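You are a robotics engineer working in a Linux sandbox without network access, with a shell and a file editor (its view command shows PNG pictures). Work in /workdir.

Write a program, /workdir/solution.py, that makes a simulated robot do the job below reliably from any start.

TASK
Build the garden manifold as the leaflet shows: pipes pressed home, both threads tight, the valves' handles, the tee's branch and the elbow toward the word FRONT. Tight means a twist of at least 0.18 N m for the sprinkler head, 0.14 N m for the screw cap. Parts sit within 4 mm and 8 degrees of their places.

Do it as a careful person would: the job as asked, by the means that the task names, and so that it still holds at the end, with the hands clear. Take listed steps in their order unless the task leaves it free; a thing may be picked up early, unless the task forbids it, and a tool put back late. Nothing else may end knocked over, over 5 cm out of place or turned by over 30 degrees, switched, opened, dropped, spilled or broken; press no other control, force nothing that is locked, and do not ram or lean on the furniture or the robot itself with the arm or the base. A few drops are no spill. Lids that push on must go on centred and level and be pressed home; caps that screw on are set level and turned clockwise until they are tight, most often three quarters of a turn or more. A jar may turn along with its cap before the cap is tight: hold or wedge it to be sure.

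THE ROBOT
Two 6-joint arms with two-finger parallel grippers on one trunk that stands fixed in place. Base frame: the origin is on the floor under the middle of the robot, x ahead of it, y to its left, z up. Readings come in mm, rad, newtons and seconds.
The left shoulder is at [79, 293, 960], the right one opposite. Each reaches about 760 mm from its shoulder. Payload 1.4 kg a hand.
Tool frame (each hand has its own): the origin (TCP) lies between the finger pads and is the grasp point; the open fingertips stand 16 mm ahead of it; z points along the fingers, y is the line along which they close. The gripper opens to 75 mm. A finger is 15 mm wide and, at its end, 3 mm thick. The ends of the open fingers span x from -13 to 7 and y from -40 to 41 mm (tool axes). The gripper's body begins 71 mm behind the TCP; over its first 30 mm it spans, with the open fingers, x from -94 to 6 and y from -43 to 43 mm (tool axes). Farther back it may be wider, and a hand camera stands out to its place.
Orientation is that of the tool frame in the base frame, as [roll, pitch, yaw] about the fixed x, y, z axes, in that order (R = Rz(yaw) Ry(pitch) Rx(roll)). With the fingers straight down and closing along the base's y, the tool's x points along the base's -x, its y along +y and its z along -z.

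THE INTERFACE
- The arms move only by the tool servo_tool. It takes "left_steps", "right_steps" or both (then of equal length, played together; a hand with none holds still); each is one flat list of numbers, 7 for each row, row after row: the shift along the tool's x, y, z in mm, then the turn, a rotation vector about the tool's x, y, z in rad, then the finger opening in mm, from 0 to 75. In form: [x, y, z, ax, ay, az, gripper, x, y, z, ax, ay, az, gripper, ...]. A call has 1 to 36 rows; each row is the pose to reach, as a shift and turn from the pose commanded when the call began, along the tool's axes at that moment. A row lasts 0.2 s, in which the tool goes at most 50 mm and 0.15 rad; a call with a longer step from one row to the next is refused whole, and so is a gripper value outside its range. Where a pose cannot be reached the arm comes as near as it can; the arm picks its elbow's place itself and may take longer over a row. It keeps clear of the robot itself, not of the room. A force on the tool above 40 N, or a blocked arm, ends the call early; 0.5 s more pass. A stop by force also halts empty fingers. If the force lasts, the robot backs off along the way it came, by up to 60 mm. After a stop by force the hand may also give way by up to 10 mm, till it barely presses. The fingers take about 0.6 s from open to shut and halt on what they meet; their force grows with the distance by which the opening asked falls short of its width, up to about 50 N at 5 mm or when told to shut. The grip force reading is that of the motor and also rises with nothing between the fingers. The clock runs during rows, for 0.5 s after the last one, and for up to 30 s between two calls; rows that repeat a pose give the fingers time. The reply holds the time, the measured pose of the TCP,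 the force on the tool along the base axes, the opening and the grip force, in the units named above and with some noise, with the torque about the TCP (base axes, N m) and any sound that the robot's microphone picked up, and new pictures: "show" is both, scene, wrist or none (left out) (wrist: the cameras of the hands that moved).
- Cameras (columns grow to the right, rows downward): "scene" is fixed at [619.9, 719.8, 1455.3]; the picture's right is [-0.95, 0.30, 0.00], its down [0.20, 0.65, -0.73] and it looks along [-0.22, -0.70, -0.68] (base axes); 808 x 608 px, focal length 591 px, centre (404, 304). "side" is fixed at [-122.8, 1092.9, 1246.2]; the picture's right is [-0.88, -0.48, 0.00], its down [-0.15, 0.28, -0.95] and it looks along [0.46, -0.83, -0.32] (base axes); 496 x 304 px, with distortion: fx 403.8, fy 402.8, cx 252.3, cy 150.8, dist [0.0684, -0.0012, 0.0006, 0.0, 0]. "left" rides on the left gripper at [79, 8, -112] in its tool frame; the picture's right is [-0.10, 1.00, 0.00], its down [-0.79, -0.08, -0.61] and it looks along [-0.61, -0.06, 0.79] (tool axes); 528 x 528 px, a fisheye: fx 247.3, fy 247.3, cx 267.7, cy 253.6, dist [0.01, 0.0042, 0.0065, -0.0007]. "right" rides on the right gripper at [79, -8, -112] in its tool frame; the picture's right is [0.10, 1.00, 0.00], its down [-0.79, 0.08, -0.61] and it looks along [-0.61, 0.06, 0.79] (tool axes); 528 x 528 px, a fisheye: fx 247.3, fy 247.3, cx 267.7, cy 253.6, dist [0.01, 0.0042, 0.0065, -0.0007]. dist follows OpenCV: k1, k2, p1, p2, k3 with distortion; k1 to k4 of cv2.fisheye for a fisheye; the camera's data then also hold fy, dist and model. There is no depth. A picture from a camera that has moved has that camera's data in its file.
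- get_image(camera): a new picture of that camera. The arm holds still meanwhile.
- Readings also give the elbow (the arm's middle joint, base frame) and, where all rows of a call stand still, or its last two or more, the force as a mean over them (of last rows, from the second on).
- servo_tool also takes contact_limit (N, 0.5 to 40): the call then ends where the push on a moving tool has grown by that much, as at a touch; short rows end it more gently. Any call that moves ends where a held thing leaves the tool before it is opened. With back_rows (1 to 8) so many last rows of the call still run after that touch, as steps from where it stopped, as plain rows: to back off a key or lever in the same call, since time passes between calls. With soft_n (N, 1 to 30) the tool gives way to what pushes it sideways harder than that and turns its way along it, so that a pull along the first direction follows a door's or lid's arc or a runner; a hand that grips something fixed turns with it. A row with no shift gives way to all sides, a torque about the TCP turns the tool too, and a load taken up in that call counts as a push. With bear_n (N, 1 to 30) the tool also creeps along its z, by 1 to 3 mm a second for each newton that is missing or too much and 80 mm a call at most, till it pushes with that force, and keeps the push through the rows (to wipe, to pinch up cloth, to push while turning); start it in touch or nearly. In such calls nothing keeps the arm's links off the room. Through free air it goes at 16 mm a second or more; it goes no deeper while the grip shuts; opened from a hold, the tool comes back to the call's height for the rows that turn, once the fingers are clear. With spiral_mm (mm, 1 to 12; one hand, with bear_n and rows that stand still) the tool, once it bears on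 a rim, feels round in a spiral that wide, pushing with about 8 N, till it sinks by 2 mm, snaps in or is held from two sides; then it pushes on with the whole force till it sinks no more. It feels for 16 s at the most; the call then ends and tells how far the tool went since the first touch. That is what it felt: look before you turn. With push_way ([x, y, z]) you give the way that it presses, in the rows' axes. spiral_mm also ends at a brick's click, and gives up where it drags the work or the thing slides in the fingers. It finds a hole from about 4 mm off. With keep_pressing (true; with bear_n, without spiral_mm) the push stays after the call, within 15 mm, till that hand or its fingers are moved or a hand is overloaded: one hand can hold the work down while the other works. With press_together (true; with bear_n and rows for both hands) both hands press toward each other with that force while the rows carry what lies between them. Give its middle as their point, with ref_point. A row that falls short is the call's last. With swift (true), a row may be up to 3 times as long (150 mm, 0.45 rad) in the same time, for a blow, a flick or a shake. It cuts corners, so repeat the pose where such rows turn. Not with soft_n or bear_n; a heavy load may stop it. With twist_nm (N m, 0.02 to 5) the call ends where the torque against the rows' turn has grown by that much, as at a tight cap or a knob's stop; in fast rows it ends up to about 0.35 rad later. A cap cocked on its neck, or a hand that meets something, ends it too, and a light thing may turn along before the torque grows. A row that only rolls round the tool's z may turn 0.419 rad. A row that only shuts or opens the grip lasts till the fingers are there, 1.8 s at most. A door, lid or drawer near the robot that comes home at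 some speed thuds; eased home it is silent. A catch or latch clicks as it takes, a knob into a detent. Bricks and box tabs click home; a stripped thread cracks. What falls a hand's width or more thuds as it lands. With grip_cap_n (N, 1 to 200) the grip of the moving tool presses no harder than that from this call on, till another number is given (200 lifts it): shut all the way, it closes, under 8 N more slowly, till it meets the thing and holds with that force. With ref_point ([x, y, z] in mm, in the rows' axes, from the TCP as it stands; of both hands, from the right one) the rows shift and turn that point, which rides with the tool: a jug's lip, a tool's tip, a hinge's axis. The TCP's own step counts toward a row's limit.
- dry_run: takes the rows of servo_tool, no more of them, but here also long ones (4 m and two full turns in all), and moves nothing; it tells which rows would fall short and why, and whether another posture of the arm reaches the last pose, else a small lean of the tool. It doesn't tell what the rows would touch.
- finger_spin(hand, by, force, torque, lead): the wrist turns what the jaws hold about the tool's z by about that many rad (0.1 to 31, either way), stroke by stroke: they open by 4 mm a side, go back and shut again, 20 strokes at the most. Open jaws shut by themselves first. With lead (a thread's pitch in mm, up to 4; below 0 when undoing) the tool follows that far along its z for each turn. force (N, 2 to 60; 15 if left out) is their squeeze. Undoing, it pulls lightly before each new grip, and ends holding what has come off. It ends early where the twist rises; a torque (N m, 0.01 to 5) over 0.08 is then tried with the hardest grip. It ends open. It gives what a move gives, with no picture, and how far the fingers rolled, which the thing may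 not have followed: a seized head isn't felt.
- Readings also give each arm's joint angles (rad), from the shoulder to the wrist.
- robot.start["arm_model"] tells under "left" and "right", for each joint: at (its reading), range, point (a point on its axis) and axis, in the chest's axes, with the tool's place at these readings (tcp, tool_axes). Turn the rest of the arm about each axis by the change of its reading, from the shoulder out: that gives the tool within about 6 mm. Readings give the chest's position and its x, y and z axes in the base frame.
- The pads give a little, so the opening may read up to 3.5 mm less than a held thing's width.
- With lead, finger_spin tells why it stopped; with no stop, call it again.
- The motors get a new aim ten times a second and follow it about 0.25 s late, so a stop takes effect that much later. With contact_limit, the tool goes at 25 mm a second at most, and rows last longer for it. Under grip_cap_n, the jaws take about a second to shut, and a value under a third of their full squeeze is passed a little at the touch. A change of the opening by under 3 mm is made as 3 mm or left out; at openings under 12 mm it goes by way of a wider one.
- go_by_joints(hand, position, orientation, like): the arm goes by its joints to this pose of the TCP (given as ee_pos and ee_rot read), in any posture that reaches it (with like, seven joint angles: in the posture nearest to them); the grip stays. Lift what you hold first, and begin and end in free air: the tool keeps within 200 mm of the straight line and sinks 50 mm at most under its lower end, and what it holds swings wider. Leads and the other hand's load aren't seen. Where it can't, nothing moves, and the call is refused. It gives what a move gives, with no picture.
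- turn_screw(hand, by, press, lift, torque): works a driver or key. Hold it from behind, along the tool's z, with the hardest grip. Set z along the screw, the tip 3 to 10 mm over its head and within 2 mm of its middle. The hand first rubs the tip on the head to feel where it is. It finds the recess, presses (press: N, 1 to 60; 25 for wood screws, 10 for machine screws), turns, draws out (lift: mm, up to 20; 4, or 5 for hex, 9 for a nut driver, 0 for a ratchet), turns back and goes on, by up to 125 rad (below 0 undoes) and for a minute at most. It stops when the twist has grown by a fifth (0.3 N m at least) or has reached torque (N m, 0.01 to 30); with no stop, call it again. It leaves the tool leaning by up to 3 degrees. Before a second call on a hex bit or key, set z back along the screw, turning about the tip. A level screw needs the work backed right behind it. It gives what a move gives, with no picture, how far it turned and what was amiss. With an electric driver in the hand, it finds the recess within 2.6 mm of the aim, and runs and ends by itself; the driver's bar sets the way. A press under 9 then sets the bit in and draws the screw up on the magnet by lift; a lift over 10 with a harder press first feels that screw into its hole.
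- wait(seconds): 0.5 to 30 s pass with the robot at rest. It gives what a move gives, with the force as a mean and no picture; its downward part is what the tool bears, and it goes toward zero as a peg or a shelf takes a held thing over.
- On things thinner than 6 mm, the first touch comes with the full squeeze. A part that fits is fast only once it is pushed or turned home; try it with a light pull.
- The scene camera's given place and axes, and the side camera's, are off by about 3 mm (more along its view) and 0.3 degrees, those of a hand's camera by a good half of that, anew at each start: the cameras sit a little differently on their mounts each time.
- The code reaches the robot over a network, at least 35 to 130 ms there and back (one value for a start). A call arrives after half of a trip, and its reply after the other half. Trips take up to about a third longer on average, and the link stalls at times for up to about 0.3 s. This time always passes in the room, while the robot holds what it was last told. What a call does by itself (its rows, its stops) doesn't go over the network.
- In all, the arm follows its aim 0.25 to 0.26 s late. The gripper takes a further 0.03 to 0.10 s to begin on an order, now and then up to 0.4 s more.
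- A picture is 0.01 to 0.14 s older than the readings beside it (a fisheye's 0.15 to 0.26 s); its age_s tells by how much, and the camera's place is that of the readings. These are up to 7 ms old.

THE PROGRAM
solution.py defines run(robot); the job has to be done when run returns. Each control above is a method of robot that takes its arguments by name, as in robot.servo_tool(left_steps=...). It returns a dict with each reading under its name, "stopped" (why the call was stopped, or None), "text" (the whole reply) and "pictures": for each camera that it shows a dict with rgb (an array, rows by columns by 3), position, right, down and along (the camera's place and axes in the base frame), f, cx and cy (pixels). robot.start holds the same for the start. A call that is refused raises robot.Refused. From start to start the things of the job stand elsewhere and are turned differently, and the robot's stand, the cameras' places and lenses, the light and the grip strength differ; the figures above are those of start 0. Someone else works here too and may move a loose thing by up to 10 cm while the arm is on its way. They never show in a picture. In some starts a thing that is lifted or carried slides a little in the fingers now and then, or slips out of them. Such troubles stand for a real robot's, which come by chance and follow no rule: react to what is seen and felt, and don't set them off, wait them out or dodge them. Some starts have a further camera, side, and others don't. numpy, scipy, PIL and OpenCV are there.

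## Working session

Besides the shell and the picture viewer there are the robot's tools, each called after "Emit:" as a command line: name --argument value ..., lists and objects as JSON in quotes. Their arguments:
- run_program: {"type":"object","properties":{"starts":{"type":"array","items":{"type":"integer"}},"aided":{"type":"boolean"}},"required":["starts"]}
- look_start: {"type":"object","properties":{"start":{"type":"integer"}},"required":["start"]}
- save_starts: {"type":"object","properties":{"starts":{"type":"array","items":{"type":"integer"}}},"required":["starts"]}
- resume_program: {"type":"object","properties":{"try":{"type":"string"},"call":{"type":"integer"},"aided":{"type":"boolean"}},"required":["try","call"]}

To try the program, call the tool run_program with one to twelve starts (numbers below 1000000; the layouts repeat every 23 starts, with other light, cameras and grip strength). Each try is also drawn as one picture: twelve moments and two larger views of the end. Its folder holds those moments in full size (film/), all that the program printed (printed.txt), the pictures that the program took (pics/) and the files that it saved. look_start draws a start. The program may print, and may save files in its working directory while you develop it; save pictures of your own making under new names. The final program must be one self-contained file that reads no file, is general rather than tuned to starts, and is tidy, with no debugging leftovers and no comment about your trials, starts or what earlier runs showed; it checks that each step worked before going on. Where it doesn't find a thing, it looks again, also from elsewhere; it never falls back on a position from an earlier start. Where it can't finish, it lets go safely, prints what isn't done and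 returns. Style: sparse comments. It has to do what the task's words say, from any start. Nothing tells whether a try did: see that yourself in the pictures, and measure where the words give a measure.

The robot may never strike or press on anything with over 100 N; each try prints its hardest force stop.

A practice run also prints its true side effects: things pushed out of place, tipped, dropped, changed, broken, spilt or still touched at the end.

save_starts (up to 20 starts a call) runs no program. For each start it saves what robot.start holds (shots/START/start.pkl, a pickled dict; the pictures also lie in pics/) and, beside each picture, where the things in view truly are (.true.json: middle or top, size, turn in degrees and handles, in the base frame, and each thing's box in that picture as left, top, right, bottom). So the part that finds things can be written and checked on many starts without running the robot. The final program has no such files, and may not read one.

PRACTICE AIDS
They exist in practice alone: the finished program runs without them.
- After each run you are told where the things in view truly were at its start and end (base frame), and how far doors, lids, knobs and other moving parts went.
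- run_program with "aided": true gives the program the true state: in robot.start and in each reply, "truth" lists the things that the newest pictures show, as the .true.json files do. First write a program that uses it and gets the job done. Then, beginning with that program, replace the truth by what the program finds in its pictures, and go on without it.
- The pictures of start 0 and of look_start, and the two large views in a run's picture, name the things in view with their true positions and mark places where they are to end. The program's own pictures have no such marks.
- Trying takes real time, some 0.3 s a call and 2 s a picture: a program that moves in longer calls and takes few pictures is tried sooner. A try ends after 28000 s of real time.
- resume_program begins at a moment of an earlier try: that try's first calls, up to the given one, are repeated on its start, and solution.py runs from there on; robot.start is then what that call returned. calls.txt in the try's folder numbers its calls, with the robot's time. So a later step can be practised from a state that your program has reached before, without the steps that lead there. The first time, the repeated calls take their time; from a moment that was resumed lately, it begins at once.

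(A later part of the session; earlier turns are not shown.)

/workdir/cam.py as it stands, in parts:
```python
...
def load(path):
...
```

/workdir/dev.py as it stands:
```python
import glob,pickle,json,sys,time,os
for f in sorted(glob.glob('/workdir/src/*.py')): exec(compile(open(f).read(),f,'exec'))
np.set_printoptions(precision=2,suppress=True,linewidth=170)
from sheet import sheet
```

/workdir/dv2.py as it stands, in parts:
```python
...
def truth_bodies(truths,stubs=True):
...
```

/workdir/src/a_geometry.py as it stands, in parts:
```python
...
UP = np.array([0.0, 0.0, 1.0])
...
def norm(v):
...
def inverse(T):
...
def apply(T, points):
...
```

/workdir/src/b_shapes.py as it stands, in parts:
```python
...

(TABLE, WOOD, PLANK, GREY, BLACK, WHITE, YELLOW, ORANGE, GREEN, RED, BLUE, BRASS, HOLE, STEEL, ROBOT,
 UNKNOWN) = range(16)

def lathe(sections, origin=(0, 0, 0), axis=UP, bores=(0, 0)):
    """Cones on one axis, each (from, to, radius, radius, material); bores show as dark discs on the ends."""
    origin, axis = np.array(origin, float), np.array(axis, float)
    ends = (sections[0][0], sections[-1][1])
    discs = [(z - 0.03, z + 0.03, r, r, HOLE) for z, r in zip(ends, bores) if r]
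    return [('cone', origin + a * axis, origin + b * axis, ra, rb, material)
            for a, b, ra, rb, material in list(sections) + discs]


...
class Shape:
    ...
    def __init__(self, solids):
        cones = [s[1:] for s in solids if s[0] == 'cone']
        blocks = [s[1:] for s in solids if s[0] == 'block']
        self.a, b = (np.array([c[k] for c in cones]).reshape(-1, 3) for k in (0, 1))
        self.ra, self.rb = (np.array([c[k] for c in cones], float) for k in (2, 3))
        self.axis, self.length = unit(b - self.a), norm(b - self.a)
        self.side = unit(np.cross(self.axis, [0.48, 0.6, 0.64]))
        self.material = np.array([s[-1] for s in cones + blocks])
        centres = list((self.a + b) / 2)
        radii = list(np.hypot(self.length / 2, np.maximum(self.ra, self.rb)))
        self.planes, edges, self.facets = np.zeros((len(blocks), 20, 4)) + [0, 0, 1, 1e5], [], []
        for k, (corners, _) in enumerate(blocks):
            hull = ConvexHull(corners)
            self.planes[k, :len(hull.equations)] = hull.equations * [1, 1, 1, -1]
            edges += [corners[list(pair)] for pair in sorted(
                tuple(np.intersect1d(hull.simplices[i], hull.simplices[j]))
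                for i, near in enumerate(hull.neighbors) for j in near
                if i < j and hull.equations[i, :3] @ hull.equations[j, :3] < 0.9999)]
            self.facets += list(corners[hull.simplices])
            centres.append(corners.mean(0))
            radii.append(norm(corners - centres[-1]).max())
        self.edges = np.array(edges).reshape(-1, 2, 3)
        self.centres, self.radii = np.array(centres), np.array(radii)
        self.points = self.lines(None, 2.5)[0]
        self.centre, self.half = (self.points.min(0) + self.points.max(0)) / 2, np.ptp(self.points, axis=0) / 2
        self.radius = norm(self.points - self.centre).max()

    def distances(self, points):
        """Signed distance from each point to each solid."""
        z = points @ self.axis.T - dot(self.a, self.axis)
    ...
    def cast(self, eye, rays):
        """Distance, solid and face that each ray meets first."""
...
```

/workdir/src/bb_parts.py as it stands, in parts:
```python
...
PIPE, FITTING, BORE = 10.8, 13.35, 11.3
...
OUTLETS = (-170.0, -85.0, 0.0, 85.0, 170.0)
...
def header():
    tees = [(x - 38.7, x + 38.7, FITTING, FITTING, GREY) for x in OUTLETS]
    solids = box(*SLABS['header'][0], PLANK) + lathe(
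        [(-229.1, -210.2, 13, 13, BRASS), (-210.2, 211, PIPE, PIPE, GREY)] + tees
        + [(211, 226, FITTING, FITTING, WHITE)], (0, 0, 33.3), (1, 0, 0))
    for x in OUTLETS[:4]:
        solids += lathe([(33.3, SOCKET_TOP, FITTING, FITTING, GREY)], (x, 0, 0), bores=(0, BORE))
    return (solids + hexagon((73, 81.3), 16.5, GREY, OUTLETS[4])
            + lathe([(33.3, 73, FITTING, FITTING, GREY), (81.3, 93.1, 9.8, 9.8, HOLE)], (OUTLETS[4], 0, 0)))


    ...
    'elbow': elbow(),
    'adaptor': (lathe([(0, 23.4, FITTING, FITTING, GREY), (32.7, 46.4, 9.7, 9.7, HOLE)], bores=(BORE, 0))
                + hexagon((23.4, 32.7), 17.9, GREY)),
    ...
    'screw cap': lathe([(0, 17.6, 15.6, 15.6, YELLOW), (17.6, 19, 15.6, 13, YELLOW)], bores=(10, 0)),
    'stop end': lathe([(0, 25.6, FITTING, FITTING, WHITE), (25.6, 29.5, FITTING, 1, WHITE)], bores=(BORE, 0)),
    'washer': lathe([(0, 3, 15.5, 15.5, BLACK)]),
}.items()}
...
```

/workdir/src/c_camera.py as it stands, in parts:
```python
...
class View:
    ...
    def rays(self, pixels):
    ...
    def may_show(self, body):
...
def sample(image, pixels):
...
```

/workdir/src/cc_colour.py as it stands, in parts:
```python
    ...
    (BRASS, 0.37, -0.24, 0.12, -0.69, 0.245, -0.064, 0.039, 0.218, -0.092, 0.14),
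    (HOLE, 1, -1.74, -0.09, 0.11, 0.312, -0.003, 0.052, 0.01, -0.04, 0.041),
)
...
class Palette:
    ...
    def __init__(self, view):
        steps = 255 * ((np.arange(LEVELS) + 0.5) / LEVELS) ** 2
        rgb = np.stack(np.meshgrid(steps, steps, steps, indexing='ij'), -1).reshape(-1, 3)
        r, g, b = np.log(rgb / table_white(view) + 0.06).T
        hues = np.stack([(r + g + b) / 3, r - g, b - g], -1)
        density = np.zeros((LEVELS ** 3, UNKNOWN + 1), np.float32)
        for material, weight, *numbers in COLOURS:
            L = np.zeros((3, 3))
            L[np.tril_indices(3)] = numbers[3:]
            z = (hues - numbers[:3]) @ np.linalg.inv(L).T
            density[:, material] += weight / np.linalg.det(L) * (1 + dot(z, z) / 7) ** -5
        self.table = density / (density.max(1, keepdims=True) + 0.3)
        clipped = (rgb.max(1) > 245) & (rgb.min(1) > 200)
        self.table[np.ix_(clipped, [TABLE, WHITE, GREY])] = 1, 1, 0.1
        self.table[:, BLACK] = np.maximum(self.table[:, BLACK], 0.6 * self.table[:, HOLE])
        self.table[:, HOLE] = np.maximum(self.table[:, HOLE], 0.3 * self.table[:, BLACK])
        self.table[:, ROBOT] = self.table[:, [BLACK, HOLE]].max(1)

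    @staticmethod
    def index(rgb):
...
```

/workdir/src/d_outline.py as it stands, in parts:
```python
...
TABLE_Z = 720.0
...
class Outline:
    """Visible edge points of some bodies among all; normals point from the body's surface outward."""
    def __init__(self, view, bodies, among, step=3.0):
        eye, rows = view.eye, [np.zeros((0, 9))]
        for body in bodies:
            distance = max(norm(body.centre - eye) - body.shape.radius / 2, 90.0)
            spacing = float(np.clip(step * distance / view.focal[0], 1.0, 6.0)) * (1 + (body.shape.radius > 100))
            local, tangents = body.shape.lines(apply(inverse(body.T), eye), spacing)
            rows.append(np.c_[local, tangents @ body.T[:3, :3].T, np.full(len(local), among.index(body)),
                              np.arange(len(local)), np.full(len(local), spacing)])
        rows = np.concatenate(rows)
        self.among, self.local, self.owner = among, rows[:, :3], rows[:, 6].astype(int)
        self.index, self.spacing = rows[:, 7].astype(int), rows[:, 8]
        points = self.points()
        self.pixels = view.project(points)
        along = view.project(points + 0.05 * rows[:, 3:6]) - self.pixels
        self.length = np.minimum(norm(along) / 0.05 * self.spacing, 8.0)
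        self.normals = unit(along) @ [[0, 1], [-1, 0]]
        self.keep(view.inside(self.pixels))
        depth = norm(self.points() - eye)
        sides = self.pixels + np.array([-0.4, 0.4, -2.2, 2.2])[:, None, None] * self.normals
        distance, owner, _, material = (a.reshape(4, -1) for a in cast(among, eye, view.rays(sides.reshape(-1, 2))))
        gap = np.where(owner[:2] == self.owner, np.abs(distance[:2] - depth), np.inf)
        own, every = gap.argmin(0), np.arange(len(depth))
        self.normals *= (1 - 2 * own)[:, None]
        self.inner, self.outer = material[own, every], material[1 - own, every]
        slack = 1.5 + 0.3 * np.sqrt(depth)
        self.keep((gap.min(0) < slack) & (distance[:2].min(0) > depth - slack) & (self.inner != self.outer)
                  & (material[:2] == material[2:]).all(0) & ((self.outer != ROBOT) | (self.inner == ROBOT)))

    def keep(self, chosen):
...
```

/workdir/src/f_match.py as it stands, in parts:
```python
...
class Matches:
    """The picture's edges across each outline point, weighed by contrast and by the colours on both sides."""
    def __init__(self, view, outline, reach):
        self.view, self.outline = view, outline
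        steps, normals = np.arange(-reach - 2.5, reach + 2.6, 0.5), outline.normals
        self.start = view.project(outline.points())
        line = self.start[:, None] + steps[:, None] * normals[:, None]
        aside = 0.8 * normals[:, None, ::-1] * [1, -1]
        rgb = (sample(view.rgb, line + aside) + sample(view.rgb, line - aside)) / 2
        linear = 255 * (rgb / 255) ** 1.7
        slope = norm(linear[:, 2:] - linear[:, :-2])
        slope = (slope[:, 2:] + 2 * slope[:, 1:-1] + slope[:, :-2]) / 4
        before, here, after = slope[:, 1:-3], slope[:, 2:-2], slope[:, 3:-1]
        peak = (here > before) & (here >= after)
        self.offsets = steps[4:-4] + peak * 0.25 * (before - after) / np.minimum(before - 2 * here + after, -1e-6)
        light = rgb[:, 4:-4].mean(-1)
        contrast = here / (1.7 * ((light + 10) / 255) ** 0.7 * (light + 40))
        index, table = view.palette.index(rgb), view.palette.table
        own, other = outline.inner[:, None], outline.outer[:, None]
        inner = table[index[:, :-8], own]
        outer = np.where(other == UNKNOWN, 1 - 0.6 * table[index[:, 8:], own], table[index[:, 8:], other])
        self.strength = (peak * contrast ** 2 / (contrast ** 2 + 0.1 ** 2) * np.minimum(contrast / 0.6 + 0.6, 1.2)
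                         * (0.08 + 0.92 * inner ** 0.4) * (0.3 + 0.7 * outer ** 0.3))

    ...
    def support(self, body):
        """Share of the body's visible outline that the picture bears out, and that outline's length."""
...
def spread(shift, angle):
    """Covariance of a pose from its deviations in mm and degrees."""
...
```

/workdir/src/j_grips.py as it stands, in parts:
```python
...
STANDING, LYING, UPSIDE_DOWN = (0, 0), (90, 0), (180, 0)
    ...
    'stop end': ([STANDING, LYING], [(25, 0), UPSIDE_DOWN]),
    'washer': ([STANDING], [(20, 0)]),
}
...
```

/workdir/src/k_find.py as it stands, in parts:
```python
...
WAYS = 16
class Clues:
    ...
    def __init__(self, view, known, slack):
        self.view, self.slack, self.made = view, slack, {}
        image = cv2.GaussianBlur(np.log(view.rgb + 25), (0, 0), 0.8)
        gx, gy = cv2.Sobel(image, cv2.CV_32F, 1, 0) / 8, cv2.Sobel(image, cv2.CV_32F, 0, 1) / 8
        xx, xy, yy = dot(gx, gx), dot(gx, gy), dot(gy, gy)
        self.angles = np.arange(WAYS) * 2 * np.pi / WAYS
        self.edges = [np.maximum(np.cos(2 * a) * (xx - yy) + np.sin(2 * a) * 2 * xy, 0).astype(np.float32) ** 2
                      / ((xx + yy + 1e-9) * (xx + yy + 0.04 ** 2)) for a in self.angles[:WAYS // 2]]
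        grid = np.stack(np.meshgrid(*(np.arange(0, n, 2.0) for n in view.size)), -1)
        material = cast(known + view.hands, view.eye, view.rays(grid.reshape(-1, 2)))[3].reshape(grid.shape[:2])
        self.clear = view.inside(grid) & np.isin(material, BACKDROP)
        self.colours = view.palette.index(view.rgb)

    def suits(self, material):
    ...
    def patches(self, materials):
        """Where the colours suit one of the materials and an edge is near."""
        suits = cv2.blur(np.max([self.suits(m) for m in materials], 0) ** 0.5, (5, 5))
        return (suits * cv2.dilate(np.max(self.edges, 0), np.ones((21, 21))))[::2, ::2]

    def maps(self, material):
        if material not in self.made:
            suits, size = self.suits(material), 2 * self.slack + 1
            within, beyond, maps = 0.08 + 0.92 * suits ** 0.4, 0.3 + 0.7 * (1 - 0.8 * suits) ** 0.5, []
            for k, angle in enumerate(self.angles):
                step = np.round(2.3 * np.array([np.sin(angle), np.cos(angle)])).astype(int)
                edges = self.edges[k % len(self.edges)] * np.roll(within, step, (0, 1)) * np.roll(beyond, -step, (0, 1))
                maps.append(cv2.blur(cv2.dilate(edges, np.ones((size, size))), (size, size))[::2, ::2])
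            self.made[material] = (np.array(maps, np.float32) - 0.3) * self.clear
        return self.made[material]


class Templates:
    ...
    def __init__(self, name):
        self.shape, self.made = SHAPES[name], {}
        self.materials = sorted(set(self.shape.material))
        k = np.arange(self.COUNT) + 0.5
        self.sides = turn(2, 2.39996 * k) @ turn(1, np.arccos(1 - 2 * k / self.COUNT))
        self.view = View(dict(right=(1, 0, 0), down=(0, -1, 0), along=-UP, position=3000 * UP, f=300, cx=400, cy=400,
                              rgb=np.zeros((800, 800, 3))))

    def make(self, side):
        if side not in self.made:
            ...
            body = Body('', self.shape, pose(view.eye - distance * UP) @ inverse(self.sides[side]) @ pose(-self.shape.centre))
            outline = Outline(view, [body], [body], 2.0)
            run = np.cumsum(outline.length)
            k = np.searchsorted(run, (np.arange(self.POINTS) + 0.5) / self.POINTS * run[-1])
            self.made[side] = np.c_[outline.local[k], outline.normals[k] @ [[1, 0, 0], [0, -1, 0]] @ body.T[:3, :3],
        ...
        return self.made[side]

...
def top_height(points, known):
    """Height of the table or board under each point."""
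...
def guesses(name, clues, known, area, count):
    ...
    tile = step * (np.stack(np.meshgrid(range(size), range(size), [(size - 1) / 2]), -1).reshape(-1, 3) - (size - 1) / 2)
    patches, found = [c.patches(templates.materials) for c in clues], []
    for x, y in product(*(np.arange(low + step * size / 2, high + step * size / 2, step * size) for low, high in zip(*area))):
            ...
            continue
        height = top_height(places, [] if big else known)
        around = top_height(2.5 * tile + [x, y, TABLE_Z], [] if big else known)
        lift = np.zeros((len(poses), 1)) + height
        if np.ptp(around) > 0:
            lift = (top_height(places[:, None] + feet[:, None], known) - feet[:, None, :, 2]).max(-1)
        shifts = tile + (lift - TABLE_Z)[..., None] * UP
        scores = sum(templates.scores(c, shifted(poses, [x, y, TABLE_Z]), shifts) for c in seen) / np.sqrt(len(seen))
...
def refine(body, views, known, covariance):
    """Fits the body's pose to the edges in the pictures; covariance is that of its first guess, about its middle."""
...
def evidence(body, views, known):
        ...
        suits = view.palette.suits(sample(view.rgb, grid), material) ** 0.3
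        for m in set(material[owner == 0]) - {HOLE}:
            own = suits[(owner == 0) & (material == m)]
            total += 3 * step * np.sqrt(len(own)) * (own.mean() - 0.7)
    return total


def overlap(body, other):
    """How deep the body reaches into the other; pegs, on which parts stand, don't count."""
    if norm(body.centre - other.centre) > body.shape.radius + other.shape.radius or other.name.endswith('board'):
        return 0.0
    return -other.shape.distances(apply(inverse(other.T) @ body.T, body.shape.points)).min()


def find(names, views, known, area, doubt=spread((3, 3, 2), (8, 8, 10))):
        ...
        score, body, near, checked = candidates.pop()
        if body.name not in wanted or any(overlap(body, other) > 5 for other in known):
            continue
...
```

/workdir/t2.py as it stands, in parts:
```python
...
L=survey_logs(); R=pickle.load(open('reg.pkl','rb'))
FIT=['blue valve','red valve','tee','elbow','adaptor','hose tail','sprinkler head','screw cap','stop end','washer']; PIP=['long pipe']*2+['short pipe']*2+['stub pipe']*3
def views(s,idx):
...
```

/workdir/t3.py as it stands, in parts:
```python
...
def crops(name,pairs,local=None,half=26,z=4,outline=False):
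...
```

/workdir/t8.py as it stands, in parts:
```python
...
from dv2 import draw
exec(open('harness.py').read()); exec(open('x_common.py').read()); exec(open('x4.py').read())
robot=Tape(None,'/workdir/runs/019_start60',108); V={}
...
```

View /workdir/v/a.png

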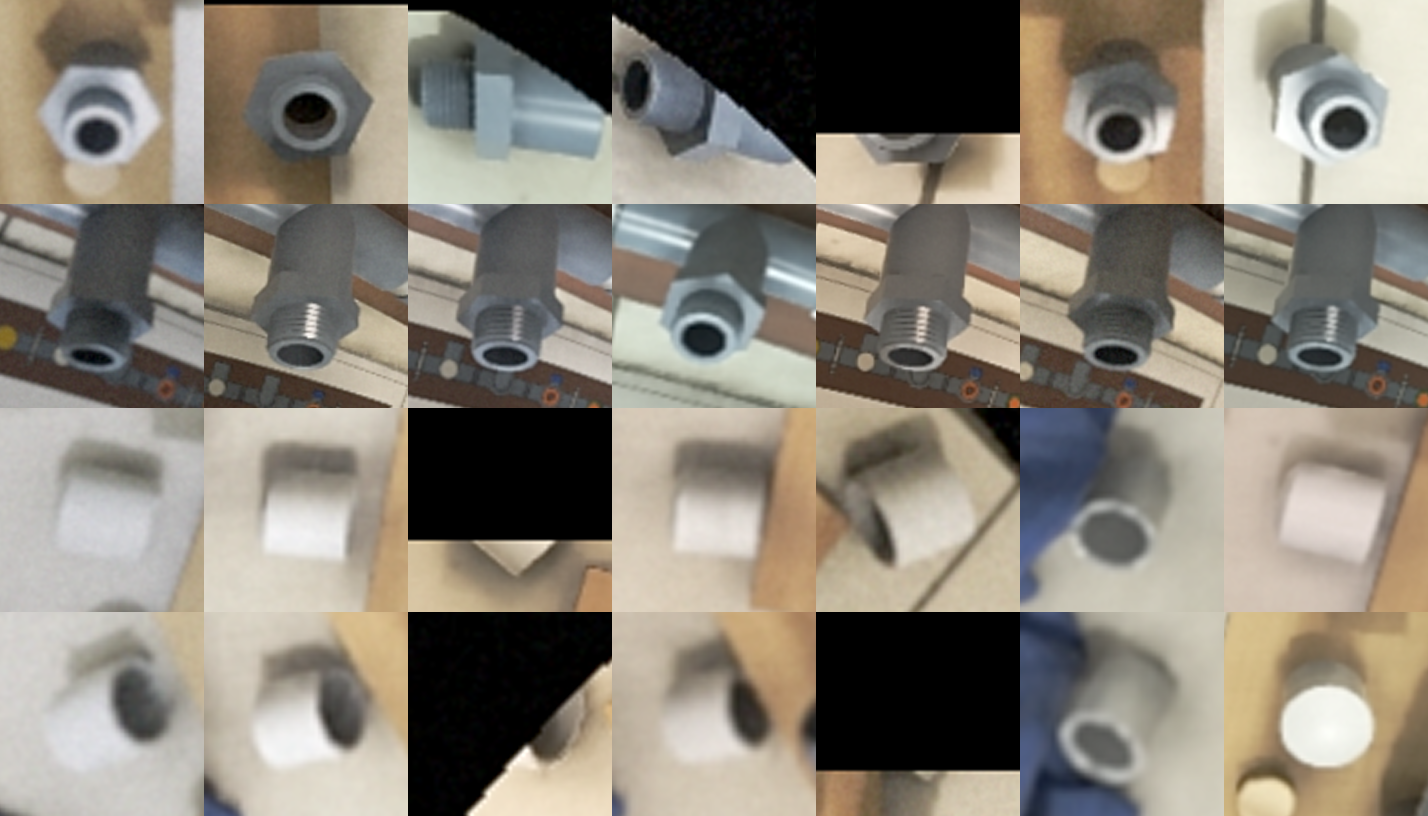

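```bash
cd /workdir; python - <<'E'
import re
def sub(f,a,b):
    s=open(f).read(); assert a in s,(f,a); open(f,'w').write(s.replace(a,b))
sub('src/b_shapes.py','HOLE, STEEL, ROBOT','HOLE, SHADE, ROBOT')
sub('src/b_shapes.py','''def lathe(sections, origin=(0, 0, 0), axis=UP, bores=(0, 0)):''','''def lathe(sections, origin=(0, 0, 0), axis=UP, bores=(0, 0), inside=HOLE):''')
sub('src/b_shapes.py','''r, r, HOLE) for''','''r, r, inside) for''')
sub('src/b_shapes.py','bores show as dark discs on the ends','bores show as discs on the ends')
sub('src/b_shapes.py','''        self.radius = norm(self.points - self.centre).max()
''','''        self.radius = norm(self.points - self.centre).max()
        grid = self.centre + self.half * np.random.default_rng(0).uniform(-1, 1, (300, 3))
        self.core = grid[self.distances(grid).min(1) < 0]
''')
sub('src/bb_parts.py','''lathe([(33.3, 73, FITTING, FITTING, GREY), (81.3, 93.1, 9.8, 9.8, HOLE)], (OUTLETS[4], 0, 0)))''','''lathe([(33.3, 73, FITTING, FITTING, GREY), (81.3, 93.1, 9.8, 9.8, GREY)], (OUTLETS[4], 0, 0), UP, (0, 7)))''')
sub('src/bb_parts.py','''(32.7, 46.4, 9.7, 9.7, HOLE)], bores=(BORE, 0))''','''(32.7, 46.4, 9.7, 9.7, GREY)], bores=(BORE, 6.7))''')
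sub('src/bb_parts.py','''(25.6, 29.5, FITTING, 1, WHITE)], bores=(BORE, 0))''','''(25.6, 29.5, FITTING, 1, WHITE)], bores=(BORE, 0),
                      inside=SHADE)''')
sub('src/bb_parts.py','''lathe([(0, 3, 15.5, 15.5, BLACK)])''','''lathe([(0, 3, 15.5, 15.5, BLACK)], bores=(10.5, 10.5), inside=UNKNOWN)''')
sub('src/cc_colour.py','''    (HOLE, 1, -1.74''','''    (SHADE, 1, -1.0, 0.03, -0.05, 0.35, -0.01, 0.04, 0.01, -0.03, 0.04),
    (HOLE, 1, -1.74''')
sub('src/d_outline.py','''        own, every = gap.argmin(0), np.arange(len(depth))''','''        own, every = (gap + 1e3 * (material[:2] == UNKNOWN)).argmin(0), np.arange(len(depth))''')
sub('src/d_outline.py','''(gap.min(0) < slack)''','''(gap[own, every] < slack)''')
sub('src/k_find.py','''    """How deep the body reaches into the other; pegs, on which parts stand, don't count."""''','''    """Share of the body that lies within the other; pegs, on which parts stand, don't count."""''')
sub('src/k_find.py','''    return -other.shape.distances(apply(inverse(other.T) @ body.T, body.shape.points)).min()''','''    return np.mean(other.shape.distances(apply(inverse(other.T) @ body.T, body.shape.core)).min(1) < 0)''')
sub('src/k_find.py','overlap(body, other) > 5','overlap(body, other) > 0.1')
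sub('src/k_find.py','''- {HOLE}:''','''- {HOLE, SHADE, UNKNOWN}:''')
sub('src/k_find.py','''c.patches(templates.materials)''','''c.patches(set(templates.materials) - {HOLE, SHADE})''')
E
cat > ed.py <<'E'
def sub(f,a,b):
    f='/workdir/src/'+f if not f.startswith(('/','x','t')) else f
    s=open(f).read(); assert s.count(a)==1,(f,s.count(a),a); open(f,'w').write(s.replace(a,b))
def between(f,a,b,new):
    f='/workdir/src/'+f if not f.startswith(('/','x','t')) else f
    s=open(f).read(); i=s.index(a); j=s.index(b,i+1) if b else len(s); open(f,'w').write(s[:i]+new+s[j:])
E
export OMP_NUM_THREADS=1 OPENBLAS_NUM_THREADS=1; python -m cProfile -s tottime t2.py 46 1 | head -24
```

```text
46 0 35s blue  407; red v 347; tee 291; sprin 231; hose  118; washe 93 [d3 t30/0 y0]; elbow 71; screw 50; stop  38 [d370 t102/89 y0]; adapt 26
         10880642 function calls (10865999 primitive calls) in 35.390 seconds

   Ordered by: internal time

   ncalls  tottime  percall  cumtime  percall filename:lineno(function)
     1474    9.219    0.006    9.369    0.006 k_find.py:88(top_height)
     1009    4.645    0.005   14.060    0.014 k_find.py:68(scores)
       10    2.555    0.256   29.988    2.999 k_find.py:98(guesses)
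   342186    2.373    0.000    2.373    0.000 {method 'reduce' of 'numpy.ufunc' objects}
   514312    1.531    0.000    2.068    0.000 a_geometry.py:55(apply)
     5704    1.346    0.000    4.737    0.001 b_shapes.py:88(cast)
    16978    1.107    0.000    2.421    0.000 c_camera.py:22(project)
   283720    0.964    0.000    1.955    0.000 _linalg.py:2623(norm)
    50516    0.844    0.000    0.844    0.000 {built-in method numpy._core._multiarray_umath.c_einsum}
     5704    0.831    0.000    1.475    0.000 b_shapes.py:108(cast_cones)
     7630    0.827    0.000    0.832    0.000 shape_base.py:380(stack)
     4998    0.782    0.000    0.782    0.000 _methods.py:98(_clip)
     2940    0.500    0.000    0.617    0.000 c_camera.py:36(rays)
     6255    0.398    0.000    0.398    0.000 {method 'argsort' of 'numpy.ndarray' objects}
     2679    0.397    0.000    1.011    0.000 b_shapes.py:121(lines)
    43540    0.353    0.000    0.353    0.000 {method 'astype' of 'numpy.ndarray' objects}
     2939    0.335    0.000    5.178    0.002 d_outline.py:21(cast)
     2660    0.303    0.000    7.722    0.003 d_outline.py:42(__init__)
```

```bash
cd /workdir; cat > t4.py <<'E'
from t2 import *
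from collections import defaultdict
S=defaultdict(list)
for s in sorted(L)[::2]:
    B=truth_bodies([l['truth'] for l in L[s]])
    for side in (0,1):
        V=views(s,[side,2+side,4+side,6+side])
        for b in B:
            if b.name in (FIT if side else PIP) and b.ok:
                known=[k for k in B if k is not b and k.ok]; near=[v for v in V if v.may_show(b)]; refine(b,near,known,spread((3,3,2),(8,8,10)))
                for v in near:
                    among=[b]+known+v.hands; o=Outline(v,[b],among)
                    if len(o.owner)<10: continue
                    S[b.name,'edge'].append(Matches(v,o,2).support(b)[0])
                    grid=np.stack(np.meshgrid(*map(np.arange,o.pixels.min(0),o.pixels.max(0),[2]*2)),-1); grid=grid[v.inside(grid)]
                    _,owner,_,mat=cast(among,v.eye,v.rays(grid)); su=v.palette.suits(sample(v.rgb,grid),mat)**.3
                    for m in set(mat[owner==0]): S[b.name,int(m)].append(su[(owner==0)&(mat==m)].mean())
for k in sorted(S,key=str): print(k,len(S[k]),np.percentile(S[k],[5,25,50,90]))
E
python t4.py
```

```text
('adaptor', 'edge') 21 [0.28 0.49 0.57 0.66]
('adaptor', 12) 20 [0.63 0.79 0.86 0.96]
('adaptor', 3) 21 [0.73 0.8  0.85 0.92]
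('blue valve', 'edge') 36 [0.48 0.54 0.61 0.67]
('blue valve', 10) 36 [0.85 0.89 0.94 0.98]
('blue valve', 12) 27 [0.77 0.91 0.95 0.99]
('blue valve', 3) 36 [0.74 0.83 0.86 0.89]
('blue valve', 4) 36 [0.76 0.85 0.93 0.96]
('elbow', 'edge') 26 [0.3  0.38 0.42 0.46]
('elbow', 12) 24 [0.63 0.68 0.71 0.79]
('elbow', 3) 26 [0.75 0.78 0.83 0.85]
('hose tail', 'edge') 32 [0.32 0.39 0.43 0.51]
('hose tail', 12) 30 [0.03 0.05 0.06 0.13]
('hose tail', 7) 32 [0.95 0.97 0.98 0.99]
('long pipe', 'edge') 77 [0.31 0.39 0.45 0.54]
('long pipe', 12) 65 [0.27 0.37 0.46 0.62]
('long pipe', 5) 77 [0.77 0.85 0.89 0.95]
('red valve', 'edge') 36 [0.51 0.54 0.58 0.64]
('red valve', 12) 33 [0.5  0.89 0.95 0.98]
('red valve', 3) 36 [0.74 0.81 0.83 0.88]
('red valve', 4) 36 [0.65 0.72 0.85 0.9 ]
('red valve', 9) 36 [0.89 0.92 0.94 0.97]
('screw cap', 'edge') 14 [0.44 0.56 0.64 0.71]
('screw cap', 6) 14 [0.92 0.94 0.97 1.  ]
('short pipe', 'edge') 76 [0.03 0.41 0.49 0.61]
('short pipe', 12) 73 [0.34 0.78 0.91 0.98]
('short pipe', 3) 76 [0.49 0.59 0.68 0.81]
('sprinkler head', 'edge') 21 [0.49 0.6  0.67 0.78]
('sprinkler head', 7) 21 [0.78 0.98 0.99 1.  ]
('sprinkler head', 8) 21 [0.87 0.9  0.91 0.92]
('stop end', 'edge') 12 [0.25 0.36 0.49 0.69]
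('stop end', 5) 12 [0.86 0.89 0.91 0.96]
('stub pipe', 'edge') 35 [0.3  0.38 0.46 0.61]
('stub pipe', 12) 35 [0.62 0.69 0.76 0.89]
('stub pipe', 4) 35 [0.65 0.72 0.83 0.91]
('tee', 'edge') 36 [0.49 0.65 0.69 0.72]
('tee', 12) 36 [0.86 0.9  0.93 0.97]
('tee', 3) 36 [0.77 0.86 0.89 0.92]
('tee', 4) 36 [0.78 0.82 0.88 0.97]
('washer', 'edge') 24 [0.31 0.39 0.43 0.53]
('washer', 15) 24 [0. 0. 0. 0.]
('washer', 4) 24 [0.62 0.68 0.74 0.86]
```

```bash
cd /workdir; python - <<'E'
from ed import *
sub('b_shapes.py','''(TABLE, WOOD, PLANK, GREY, BLACK, WHITE, YELLOW, ORANGE, GREEN, RED, BLUE, BRASS, HOLE, SHADE, ROBOT,
 UNKNOWN) = range(16)''','''TABLE, WOOD, PLANK, GREY, BLACK, WHITE, YELLOW, ORANGE, GREEN, RED, BLUE, BRASS, ROBOT, HOLE, UNKNOWN = range(15)''')
sub('bb_parts.py',''', bores=(BORE, 0),
                      inside=SHADE)''',''', bores=(BORE, 0))''')
sub('cc_colour.py','''    (SHADE, 1, -1.0, 0.03, -0.05, 0.35, -0.01, 0.04, 0.01, -0.03, 0.04),
''','')
sub('cc_colour.py','''        self.table[:, ROBOT] = self.table[:, [BLACK, HOLE]].max(1)
''','''        self.table[:, ROBOT] = self.table[:, [BLACK, HOLE]].max(1)
        self.table[:, HOLE] = np.clip(-0.4 - hues[:, 0], 0, 1)
''')
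sub('cc_colour.py','''        self.table[:, HOLE] = np.maximum(self.table[:, HOLE], 0.3 * self.table[:, BLACK])
''','')
sub('d_outline.py','''(material[:2] == UNKNOWN)''','''(material[:2] >= HOLE)''')
sub('j_grips.py',"""'washer': ([STANDING], [(20, 0)])""","""'washer': ([STANDING], [])""")
sub('k_find.py','''self.materials = sorted(set(self.shape.material))''','''self.materials = sorted(set(self.shape.material) - {HOLE, UNKNOWN})''')
sub('k_find.py','''set(templates.materials) - {HOLE, SHADE}''','templates.materials')
sub('k_find.py','''- {HOLE, SHADE, UNKNOWN}:''','''- {HOLE, UNKNOWN}:''')
sub('k_find.py','''(own.mean() - 0.7)''','''(min(own.mean(), 0.75) - 0.62)''')
sub('k_find.py','''            outline = Outline(view, [body], [body], 2.0)
''','''            outline = Outline(view, [body], [body], 2.0)
            outline.keep(outline.inner < HOLE)
''')
sub('k_find.py','''        height = top_height(places, [] if big else known)
        around = top_height(2.5 * tile + [x, y, TABLE_Z], [] if big else known)
        lift = np.zeros((len(poses), 1)) + height
        if np.ptp(around) > 0:
            lift = (top_height(places[:, None] + feet[:, None], known) - feet[:, None, :, 2]).max(-1)
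''','''        heights = top_height(around + [x, y, 0], [] if big else known).ravel()
        lift = (heights[cells(tile)[:, None] + cells(feet)[:, None] + len(heights) // 2] - feet[:, None, :, 2]).max(-1)
''')
sub('k_find.py','''    patches, found = [''','''    span = int((step * size + 2 * shape.radius) / 3)
    around = 1.5 * np.stack(np.meshgrid(*[np.arange(-span, span + 1)] * 2, [0], indexing='ij'), -1)

    def cells(p):
        return np.round(p[..., :2] / 1.5).astype(np.int32) @ np.int32([2 * span + 1, 1])

    patches, found = [''')
sub('k_find.py','span = int((step * size + 2 * shape.radius) / 3)','span = int((step * size + 2 * shape.radius) / 3) + 3')
sub('f_match.py','''contrast ** 2 / (contrast ** 2 + 0.1 ** 2)''','''contrast ** 2 / (contrast ** 2 + np.where(own == WHITE, 0.06, 0.1) ** 2)''')
sub('k_find.py','''        self.edges = [np.maximum(np.cos(2 * a) * (xx - yy) + np.sin(2 * a) * 2 * xy, 0).astype(np.float32) ** 2
                      / ((xx + yy + 1e-9) * (xx + yy + 0.04 ** 2)) for a in self.angles[:WAYS // 2]]
''','''        self.energy = xx + yy + 1e-9
        self.edges = [np.float32(np.maximum(np.cos(2 * a) * (xx - yy) + np.sin(2 * a) * 2 * xy, 0) / self.energy) ** 2
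                      for a in self.angles[:WAYS // 2]]
''')
sub('k_find.py','''cv2.dilate(np.max(self.edges, 0), np.ones((21, 21)))''','''cv2.dilate(self.energy / (self.energy + 0.04 ** 2), np.ones((21, 21)))''')
sub('k_find.py','''            for k, angle in enumerate(self.angles):
''','''            sharp = self.energy / (self.energy + (0.02 if material == WHITE else 0.04) ** 2)
            for k, angle in enumerate(self.angles):
''')
sub('k_find.py','''edges = self.edges[k % len(self.edges)] * np.roll(within, step, (0, 1)) * np.roll(beyond, -step, (0, 1))''','''edges = (sharp * self.edges[k % len(self.edges)]
                         * np.roll(within, step, (0, 1)) * np.roll(beyond, -step, (0, 1)))''')
E
export OMP_NUM_THREADS=1 OPENBLAS_NUM_THREADS=1
(python t2.py 33,38,46,47,48,49,50,51,52,53,54,55 10 > o1.txt 2>&1 &  python t2.py 56,57,58,59,60,62,63,64,65,66,67,68 10 > o2.txt 2>&1; wait); cat o1.txt o2.txt
```

```text
33 10 28s red v 498; blue  426; tee 423; sprin 263; screw 170; washe 167; hose  134; adapt 129; elbow 126; stop  69
33 10 5s long  284; long  243; short 163; stub  132; short 123; stub  97; stub  91
38 15 20s blue  497; tee 483; red v 465; sprin 442; hose  196; screw 185; elbow 181; washe 168; adapt 162; stop  108
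38 15 5s long  357; short 296; long  293; stub  129; stub  114; short 109; stub  61 [d29 t90/0 y0]
46 0 18s blue  398; red v 369; tee 361; sprin 212; hose  154; washe 130; elbow 91; stop  53 [d371 t104/89 y0]; screw 40; adapt 33
46 0 4s long  304; long  296; short 172; stub  97; stub  93; stub  89; short 87
47 1 19s blue  498; red v 483; tee 478; adapt 208; sprin 195; washe 191; screw 151; elbow 128 [d0 t88/4 y92]; stop  119; hose  119
47 1 5s short 298; long  286; long  264; stub  142 [d29 t90/0 y0]; stub  130; stub  101; short 55
48 2 20s tee 484; blue  450; red v 433; sprin 254; adapt 238; hose  229; screw 164 [d4 t15/0 y0]; washe 145; elbow 146; stop  120
48 2 5s long  361; long  302; short 275; short 264; stub  125; stub  117; stub  106
49 3 21s blue  472; red v 464; sprin 457; tee 452; washe 204 [d2 t28/0 y0]; elbow 181; hose  162; screw 135 [d4 t17/0 y0]; stop  97; adapt 0 [d304 t130/112 y0]
49 3 5s long  341; long  333; short 230; stub  144; stub  124; stub  106; short 90
50 4 20s blue  494; red v 433; tee 394; sprin 345; washe 214; hose  150; screw 137; adapt 127; elbow 120; stop  59 [d392 t19/90 y0]
50 4 5s long  264; long  246; short 206; short 193; stub  112; stub  108; stub  102
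51 5 22s tee 454; red v 405; sprin 395; blue  360; adapt 175; hose  160; washe 139; elbow 112; stop  100; screw 54
51 5 5s long  273; long  252; short 200; short 160; stub  107; stub  79; stub  79
52 6 20s blue  502; red v 495; tee 476; sprin 315; washe 186; hose  179; stop  142; elbow 141; screw 123; adapt 4 [d373 t132/90 y0]
52 6 5s long  315; short 281; long  277; short 263; stub  138; stub  123; stub  108
53 7 22s blue  439; sprin 427; tee 412; red v 400; hose  196; elbow 159; washe 147 [d0 t8/0 y0]; adapt 118; screw 112 [d3 t10/0 y0]; stop  105
53 7 6s long  345; long  298; short 220; short 212; stub  127; stub  99; stub  74 [d29 t87/0 y0]
54 8 24s blue  500; tee 494; red v 435; sprin 355; hose  218; washe 179; stop  175; elbow 129; adapt 119; screw 111 [d1 t22/31 y0]
54 8 6s long  301; long  300; short 220; short 182; stub  107; stub  84; stub  82 [d31 t89/0 y0]
55 9 25s tee 425; blue  418; red v 390; sprin 319; hose  183; washe 163; adapt 120; elbow 117 [d1 t88/4 y92]; screw 65; stop  54 [d309 t16/90 y0]
55 9 7s long  310; long  268; short 157; short 129; stub  96; stub  80 [d29 t90/0 y0]; stub  80
56 10 26s tee 456; red v 443; blue  436; sprin 337; washe 184; hose  168; adapt 162; screw 145; elbow 130; stop  98
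56 10 5s long  243; long  234; short 223; short 146; stub  137; stub  112; stub  108
57 11 20s tee 444; blue  426; red v 423; sprin 222; washe 217 [d2 t28/0 y0]; hose  171; elbow 125; stop  105 [d1 t9/0 y0]; screw 89; adapt 33 [d2 t174/0 y0]
57 11 5s long  335; long  295; short 195; short 146; stub  117; stub  106; stub  98
58 12 17s tee 428; blue  417; red v 413; sprin 314; screw 164; hose  154; washe 141; adapt 133; elbow 112 [d1 t88/4 y92]; stop  87 [d1 t3/180 y0]
58 12 5s long  323; long  315; short 282; stub  149; short 156; stub  134; stub  105 [d33 t88/0 y0]
59 13 18s tee 500; red v 498; blue  495; sprin 388; hose  252; stop  196; washe 175; elbow 156; screw 119; adapt 85
59 13 5s long  323; long  310; short 263; short 251; stub  120; stub  103; stub  52 [d28 t87/0 y0]
60 14 19s blue  476; red v 461; tee 458; sprin 358; hose  278; washe 218; screw 142; stop  140; elbow 134; adapt 70
60 14 5s long  316; long  309; short 282; short 252; stub  133; stub  129; stub  122
62 16 20s blue  461; red v 435; tee 400; sprin 331; washe 218; hose  173; elbow 167; screw 142; stop  91; adapt 67
62 16 6s long  308; long  295; short 220; short 141; stub  92; stub  82; stub  82
63 17 20s red v 530; tee 471; blue  463; sprin 375; washe 237; adapt 210; elbow 136; hose  129; stop  125; screw 94
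63 17 5s long  300; short 262; long  217; short 207; stub  117; stub  99; stub  71 [d28 t88/0 y0]
64 18 22s blue  438; tee 420; red v 397; sprin 287; hose  186; stop  132; elbow 124; adapt 118; washe 114; screw 60
64 18 5s long  362; long  337; short 224; short 212; stub  129; stub  128; stub  112
65 19 19s blue  450; tee 436; red v 420; sprin 330; washe 160; adapt 130; elbow 117 [d0 t88/4 y92]; hose  117; stop  80; screw 70
65 19 5s long  320; short 285; long  271; short 244; stub  93; stub  83; stub  75 [d33 t87/0 y0]
66 20 26s tee 472; red v 437; blue  417; sprin 227; adapt 197; screw 145; hose  123; elbow 121 [d1 t88/4 y92]; washe 96; stop  85
66 20 6s long  374; long  318; short 261; short 232; stub  132; stub  112 [d34 t89/0 y0]; stub  104
67 21 23s tee 479; blue  476; red v 461; sprin 447; screw 169 [d4 t14/0 y0]; adapt 153; washe 137; elbow 129; hose  120; stop  57 [d8 t31/90 y0]
67 21 6s long  375; long  369; short 290; stub  118; short 117; stub  114; stub  103 [d36 t90/0 y0]
68 22 26s tee 457; blue  417; red v 400; sprin 392; hose  203; washe 165; adapt 124; elbow 117; stop  113; screw 83
68 22 6s long  346; long  332; short 220; short 161; stub  157; stub  143; stub  112
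```

```bash
cd /workdir; cat > t5.py <<'E'
from t3 import *
cv2.imwrite('v/a.png',np.vstack([crops('elbow',[(62,3),(62,7),(62,1),(49,3),(49,7),(60,3),(60,7)],half=50,z=2),crops('pipe board',[(47,6),(53,6),(54,6),(58,6),(59,6),(66,6),(67,6)],(0,-50,10),half=100,z=1)]))
for l in L[62][:8]:
    for t in l['truth']:
        if 'elbow' in t['name']: e=t
print(e)
print([t for t in L[60][3]['truth'] if 'elbow' in t['name']])
E
python t5.py
```

```text
{'name': 'spout elbow', 'centre': [493.0, -421.0, 742.0], 'size': [27.0, 54.0, 54.0], 'yaw': 113.0, 'tilt': 90, 'foot_top_z': [729.0, 756.0]}
[{'name': 'spout elbow', 'centre': [454.0, -438.0, 756.0], 'size': [27.0, 54.0, 54.0], 'yaw': -90.0, 'tilt': 4, 'foot_top_z': [727.0, 784.0]}]
```

View /workdir/v/a.png

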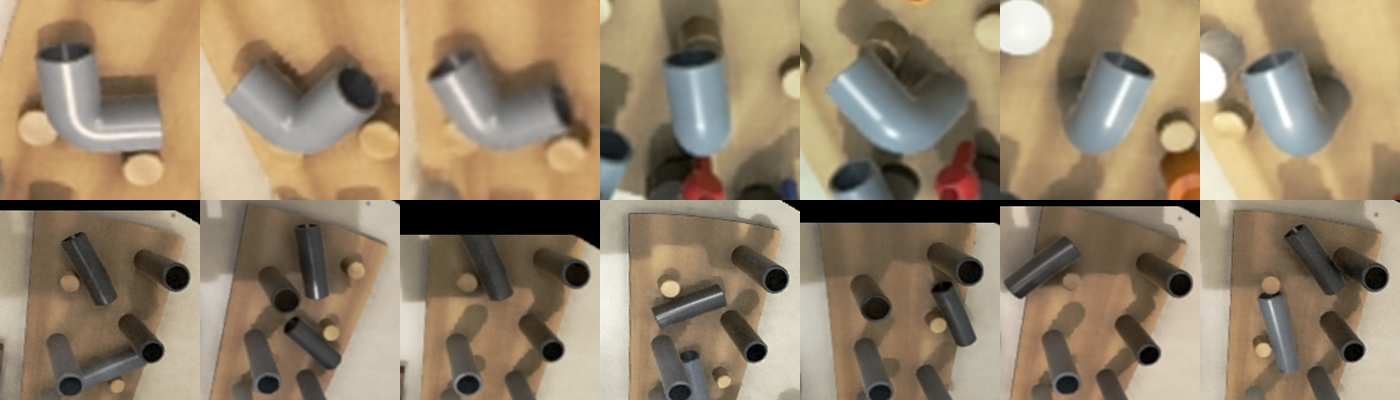

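```bash
cd /workdir; cat > t5.py <<'E'
from dev import *
import re,collections
exec(open('harness.py').read())
C=collections.Counter(); K=set()
for f in glob.glob('runs/*/tape.pkl'):
    for n,a,r in pickle.load(open(f,'rb')):
        if isinstance(r,str): C['REF '+re.sub(r'[-\d.]+','#',r)[:150]]+=1
        else:
            K|=set(r)
            if r.get('stopped'): C['STOP '+re.sub(r'[-\d.]+','#',r['stopped'])]+=1
            for l in r['text'].split('\n'):
                if not l.startswith(('left_','right_','clock','chest','truth','[','{',' ')): C[re.sub(r'[-\d.]+','#',l)[:200]]+=1
for k,v in C.most_common(30): print(v,k)
print(K)
E
python t5.py; ls runs | tr '\n' ' '; ls runs/014_start55
```

```text
1289 left joints allow a turn about the tool's z of: [#, #]
684 right joints allow a turn about the tool's z of: [#, #]
224 stops so far: #
18 STOP stopped in row # (left hand): the arm was blocked; the commanded pose is now the measured one
18 stopped in row # (left hand): the arm was blocked; the commanded pose is now the measured one
13 the left tool went since the first touch: [#, #, #]
8 heard: snap
7 STOP stopped in row # (left hand): it sank and bears again, or is held from two sides; the commanded pose is now the measured one
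7 stopped in row # (left hand): it sank and bears again, or is held from two sides; the commanded pose is now the measured one
3 REF row # steps farther than a row can; nothing moved
2 left hand out of reach, approached as far as the arm can: row # (row #: the arm can't take that pose from this posture; short by # mm and # rad)
2 STOP stopped in row # (left hand): the arm was blocked (hand on something outside); the commanded pose is now the measured one
2 stopped in row # (left hand): the arm was blocked (hand on something outside); the commanded pose is now the measured one
2 heard: thud
1 STOP stopped in row # (right hand): the arm was blocked; the commanded pose is now the measured one
1 stopped in row # (right hand): the arm was blocked; the commanded pose is now the measured one
1 REF # is not a number from # to #
{'left_wrist_torque', 'stopped', 'right_finger_gap', 'truth', 'stopped in row 6 (left hand)', 'left_grasp_force', 'stopped in row 12 (left hand)', 'left_ee_pos', 'stopped in row 10 (right hand)', 'stopped in row 5 (left hand)', "left joints allow a turn about the tool's z of", 'left_joint angles', 'left_mean force', 'right_ee_rot', 'right_joint angles', 'clock', "right joints allow a turn about the tool's z of", 'chest position', 'right_wrist_force', 'left_ee_rot', 'stops so far', 'stopped in row 2 (left hand)', 'left_elbow', 'stopped in row 10 (left hand)', 'text', 'pictures', 'heard', 'left_wrist_force', 'left_finger_gap', 'left hand out of reach, approached as far as the arm can', 'right_elbow', 'the left tool went since the first touch', 'right_wrist_torque', 'right_mean force', 'right_grasp_force', 'arm_model', 'stopped in row 11 (left hand)', 'right_ee_pos', 'chest axes'}
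003_start0 004_start28 004_start30 005_start1 005_start2 006_start1 006_start12 006_start21 006_start28 006_start30 006_start39 007_start1 007_start28 007_start30 008_start46 008_start47 008_start48 008_start49 008_start50 008_start51 008_start52 008_start53 008_start54 008_start55 008_start56 008_start57 009_start33 009_start38 009_start58 009_start59 009_start60 009_start62 009_start63 009_start64 009_start65 009_start66 009_start67 009_start68 010_start55 010_start65 011_start65 012_start55 012_start60 013_start46 013_start47 013_start48 013_start50 013_start52 013_start54 013_start56 013_start59 013_start60 013_start63 014_start55 014_start60 015_start55 016_start60 017_start55 017_start60 018_start50 018_start53 018_start60 019_start55 019_start60 calls.txt
film
film.png
hash.pkl
pics
printed.txt
solution.py
tape.pkl
```

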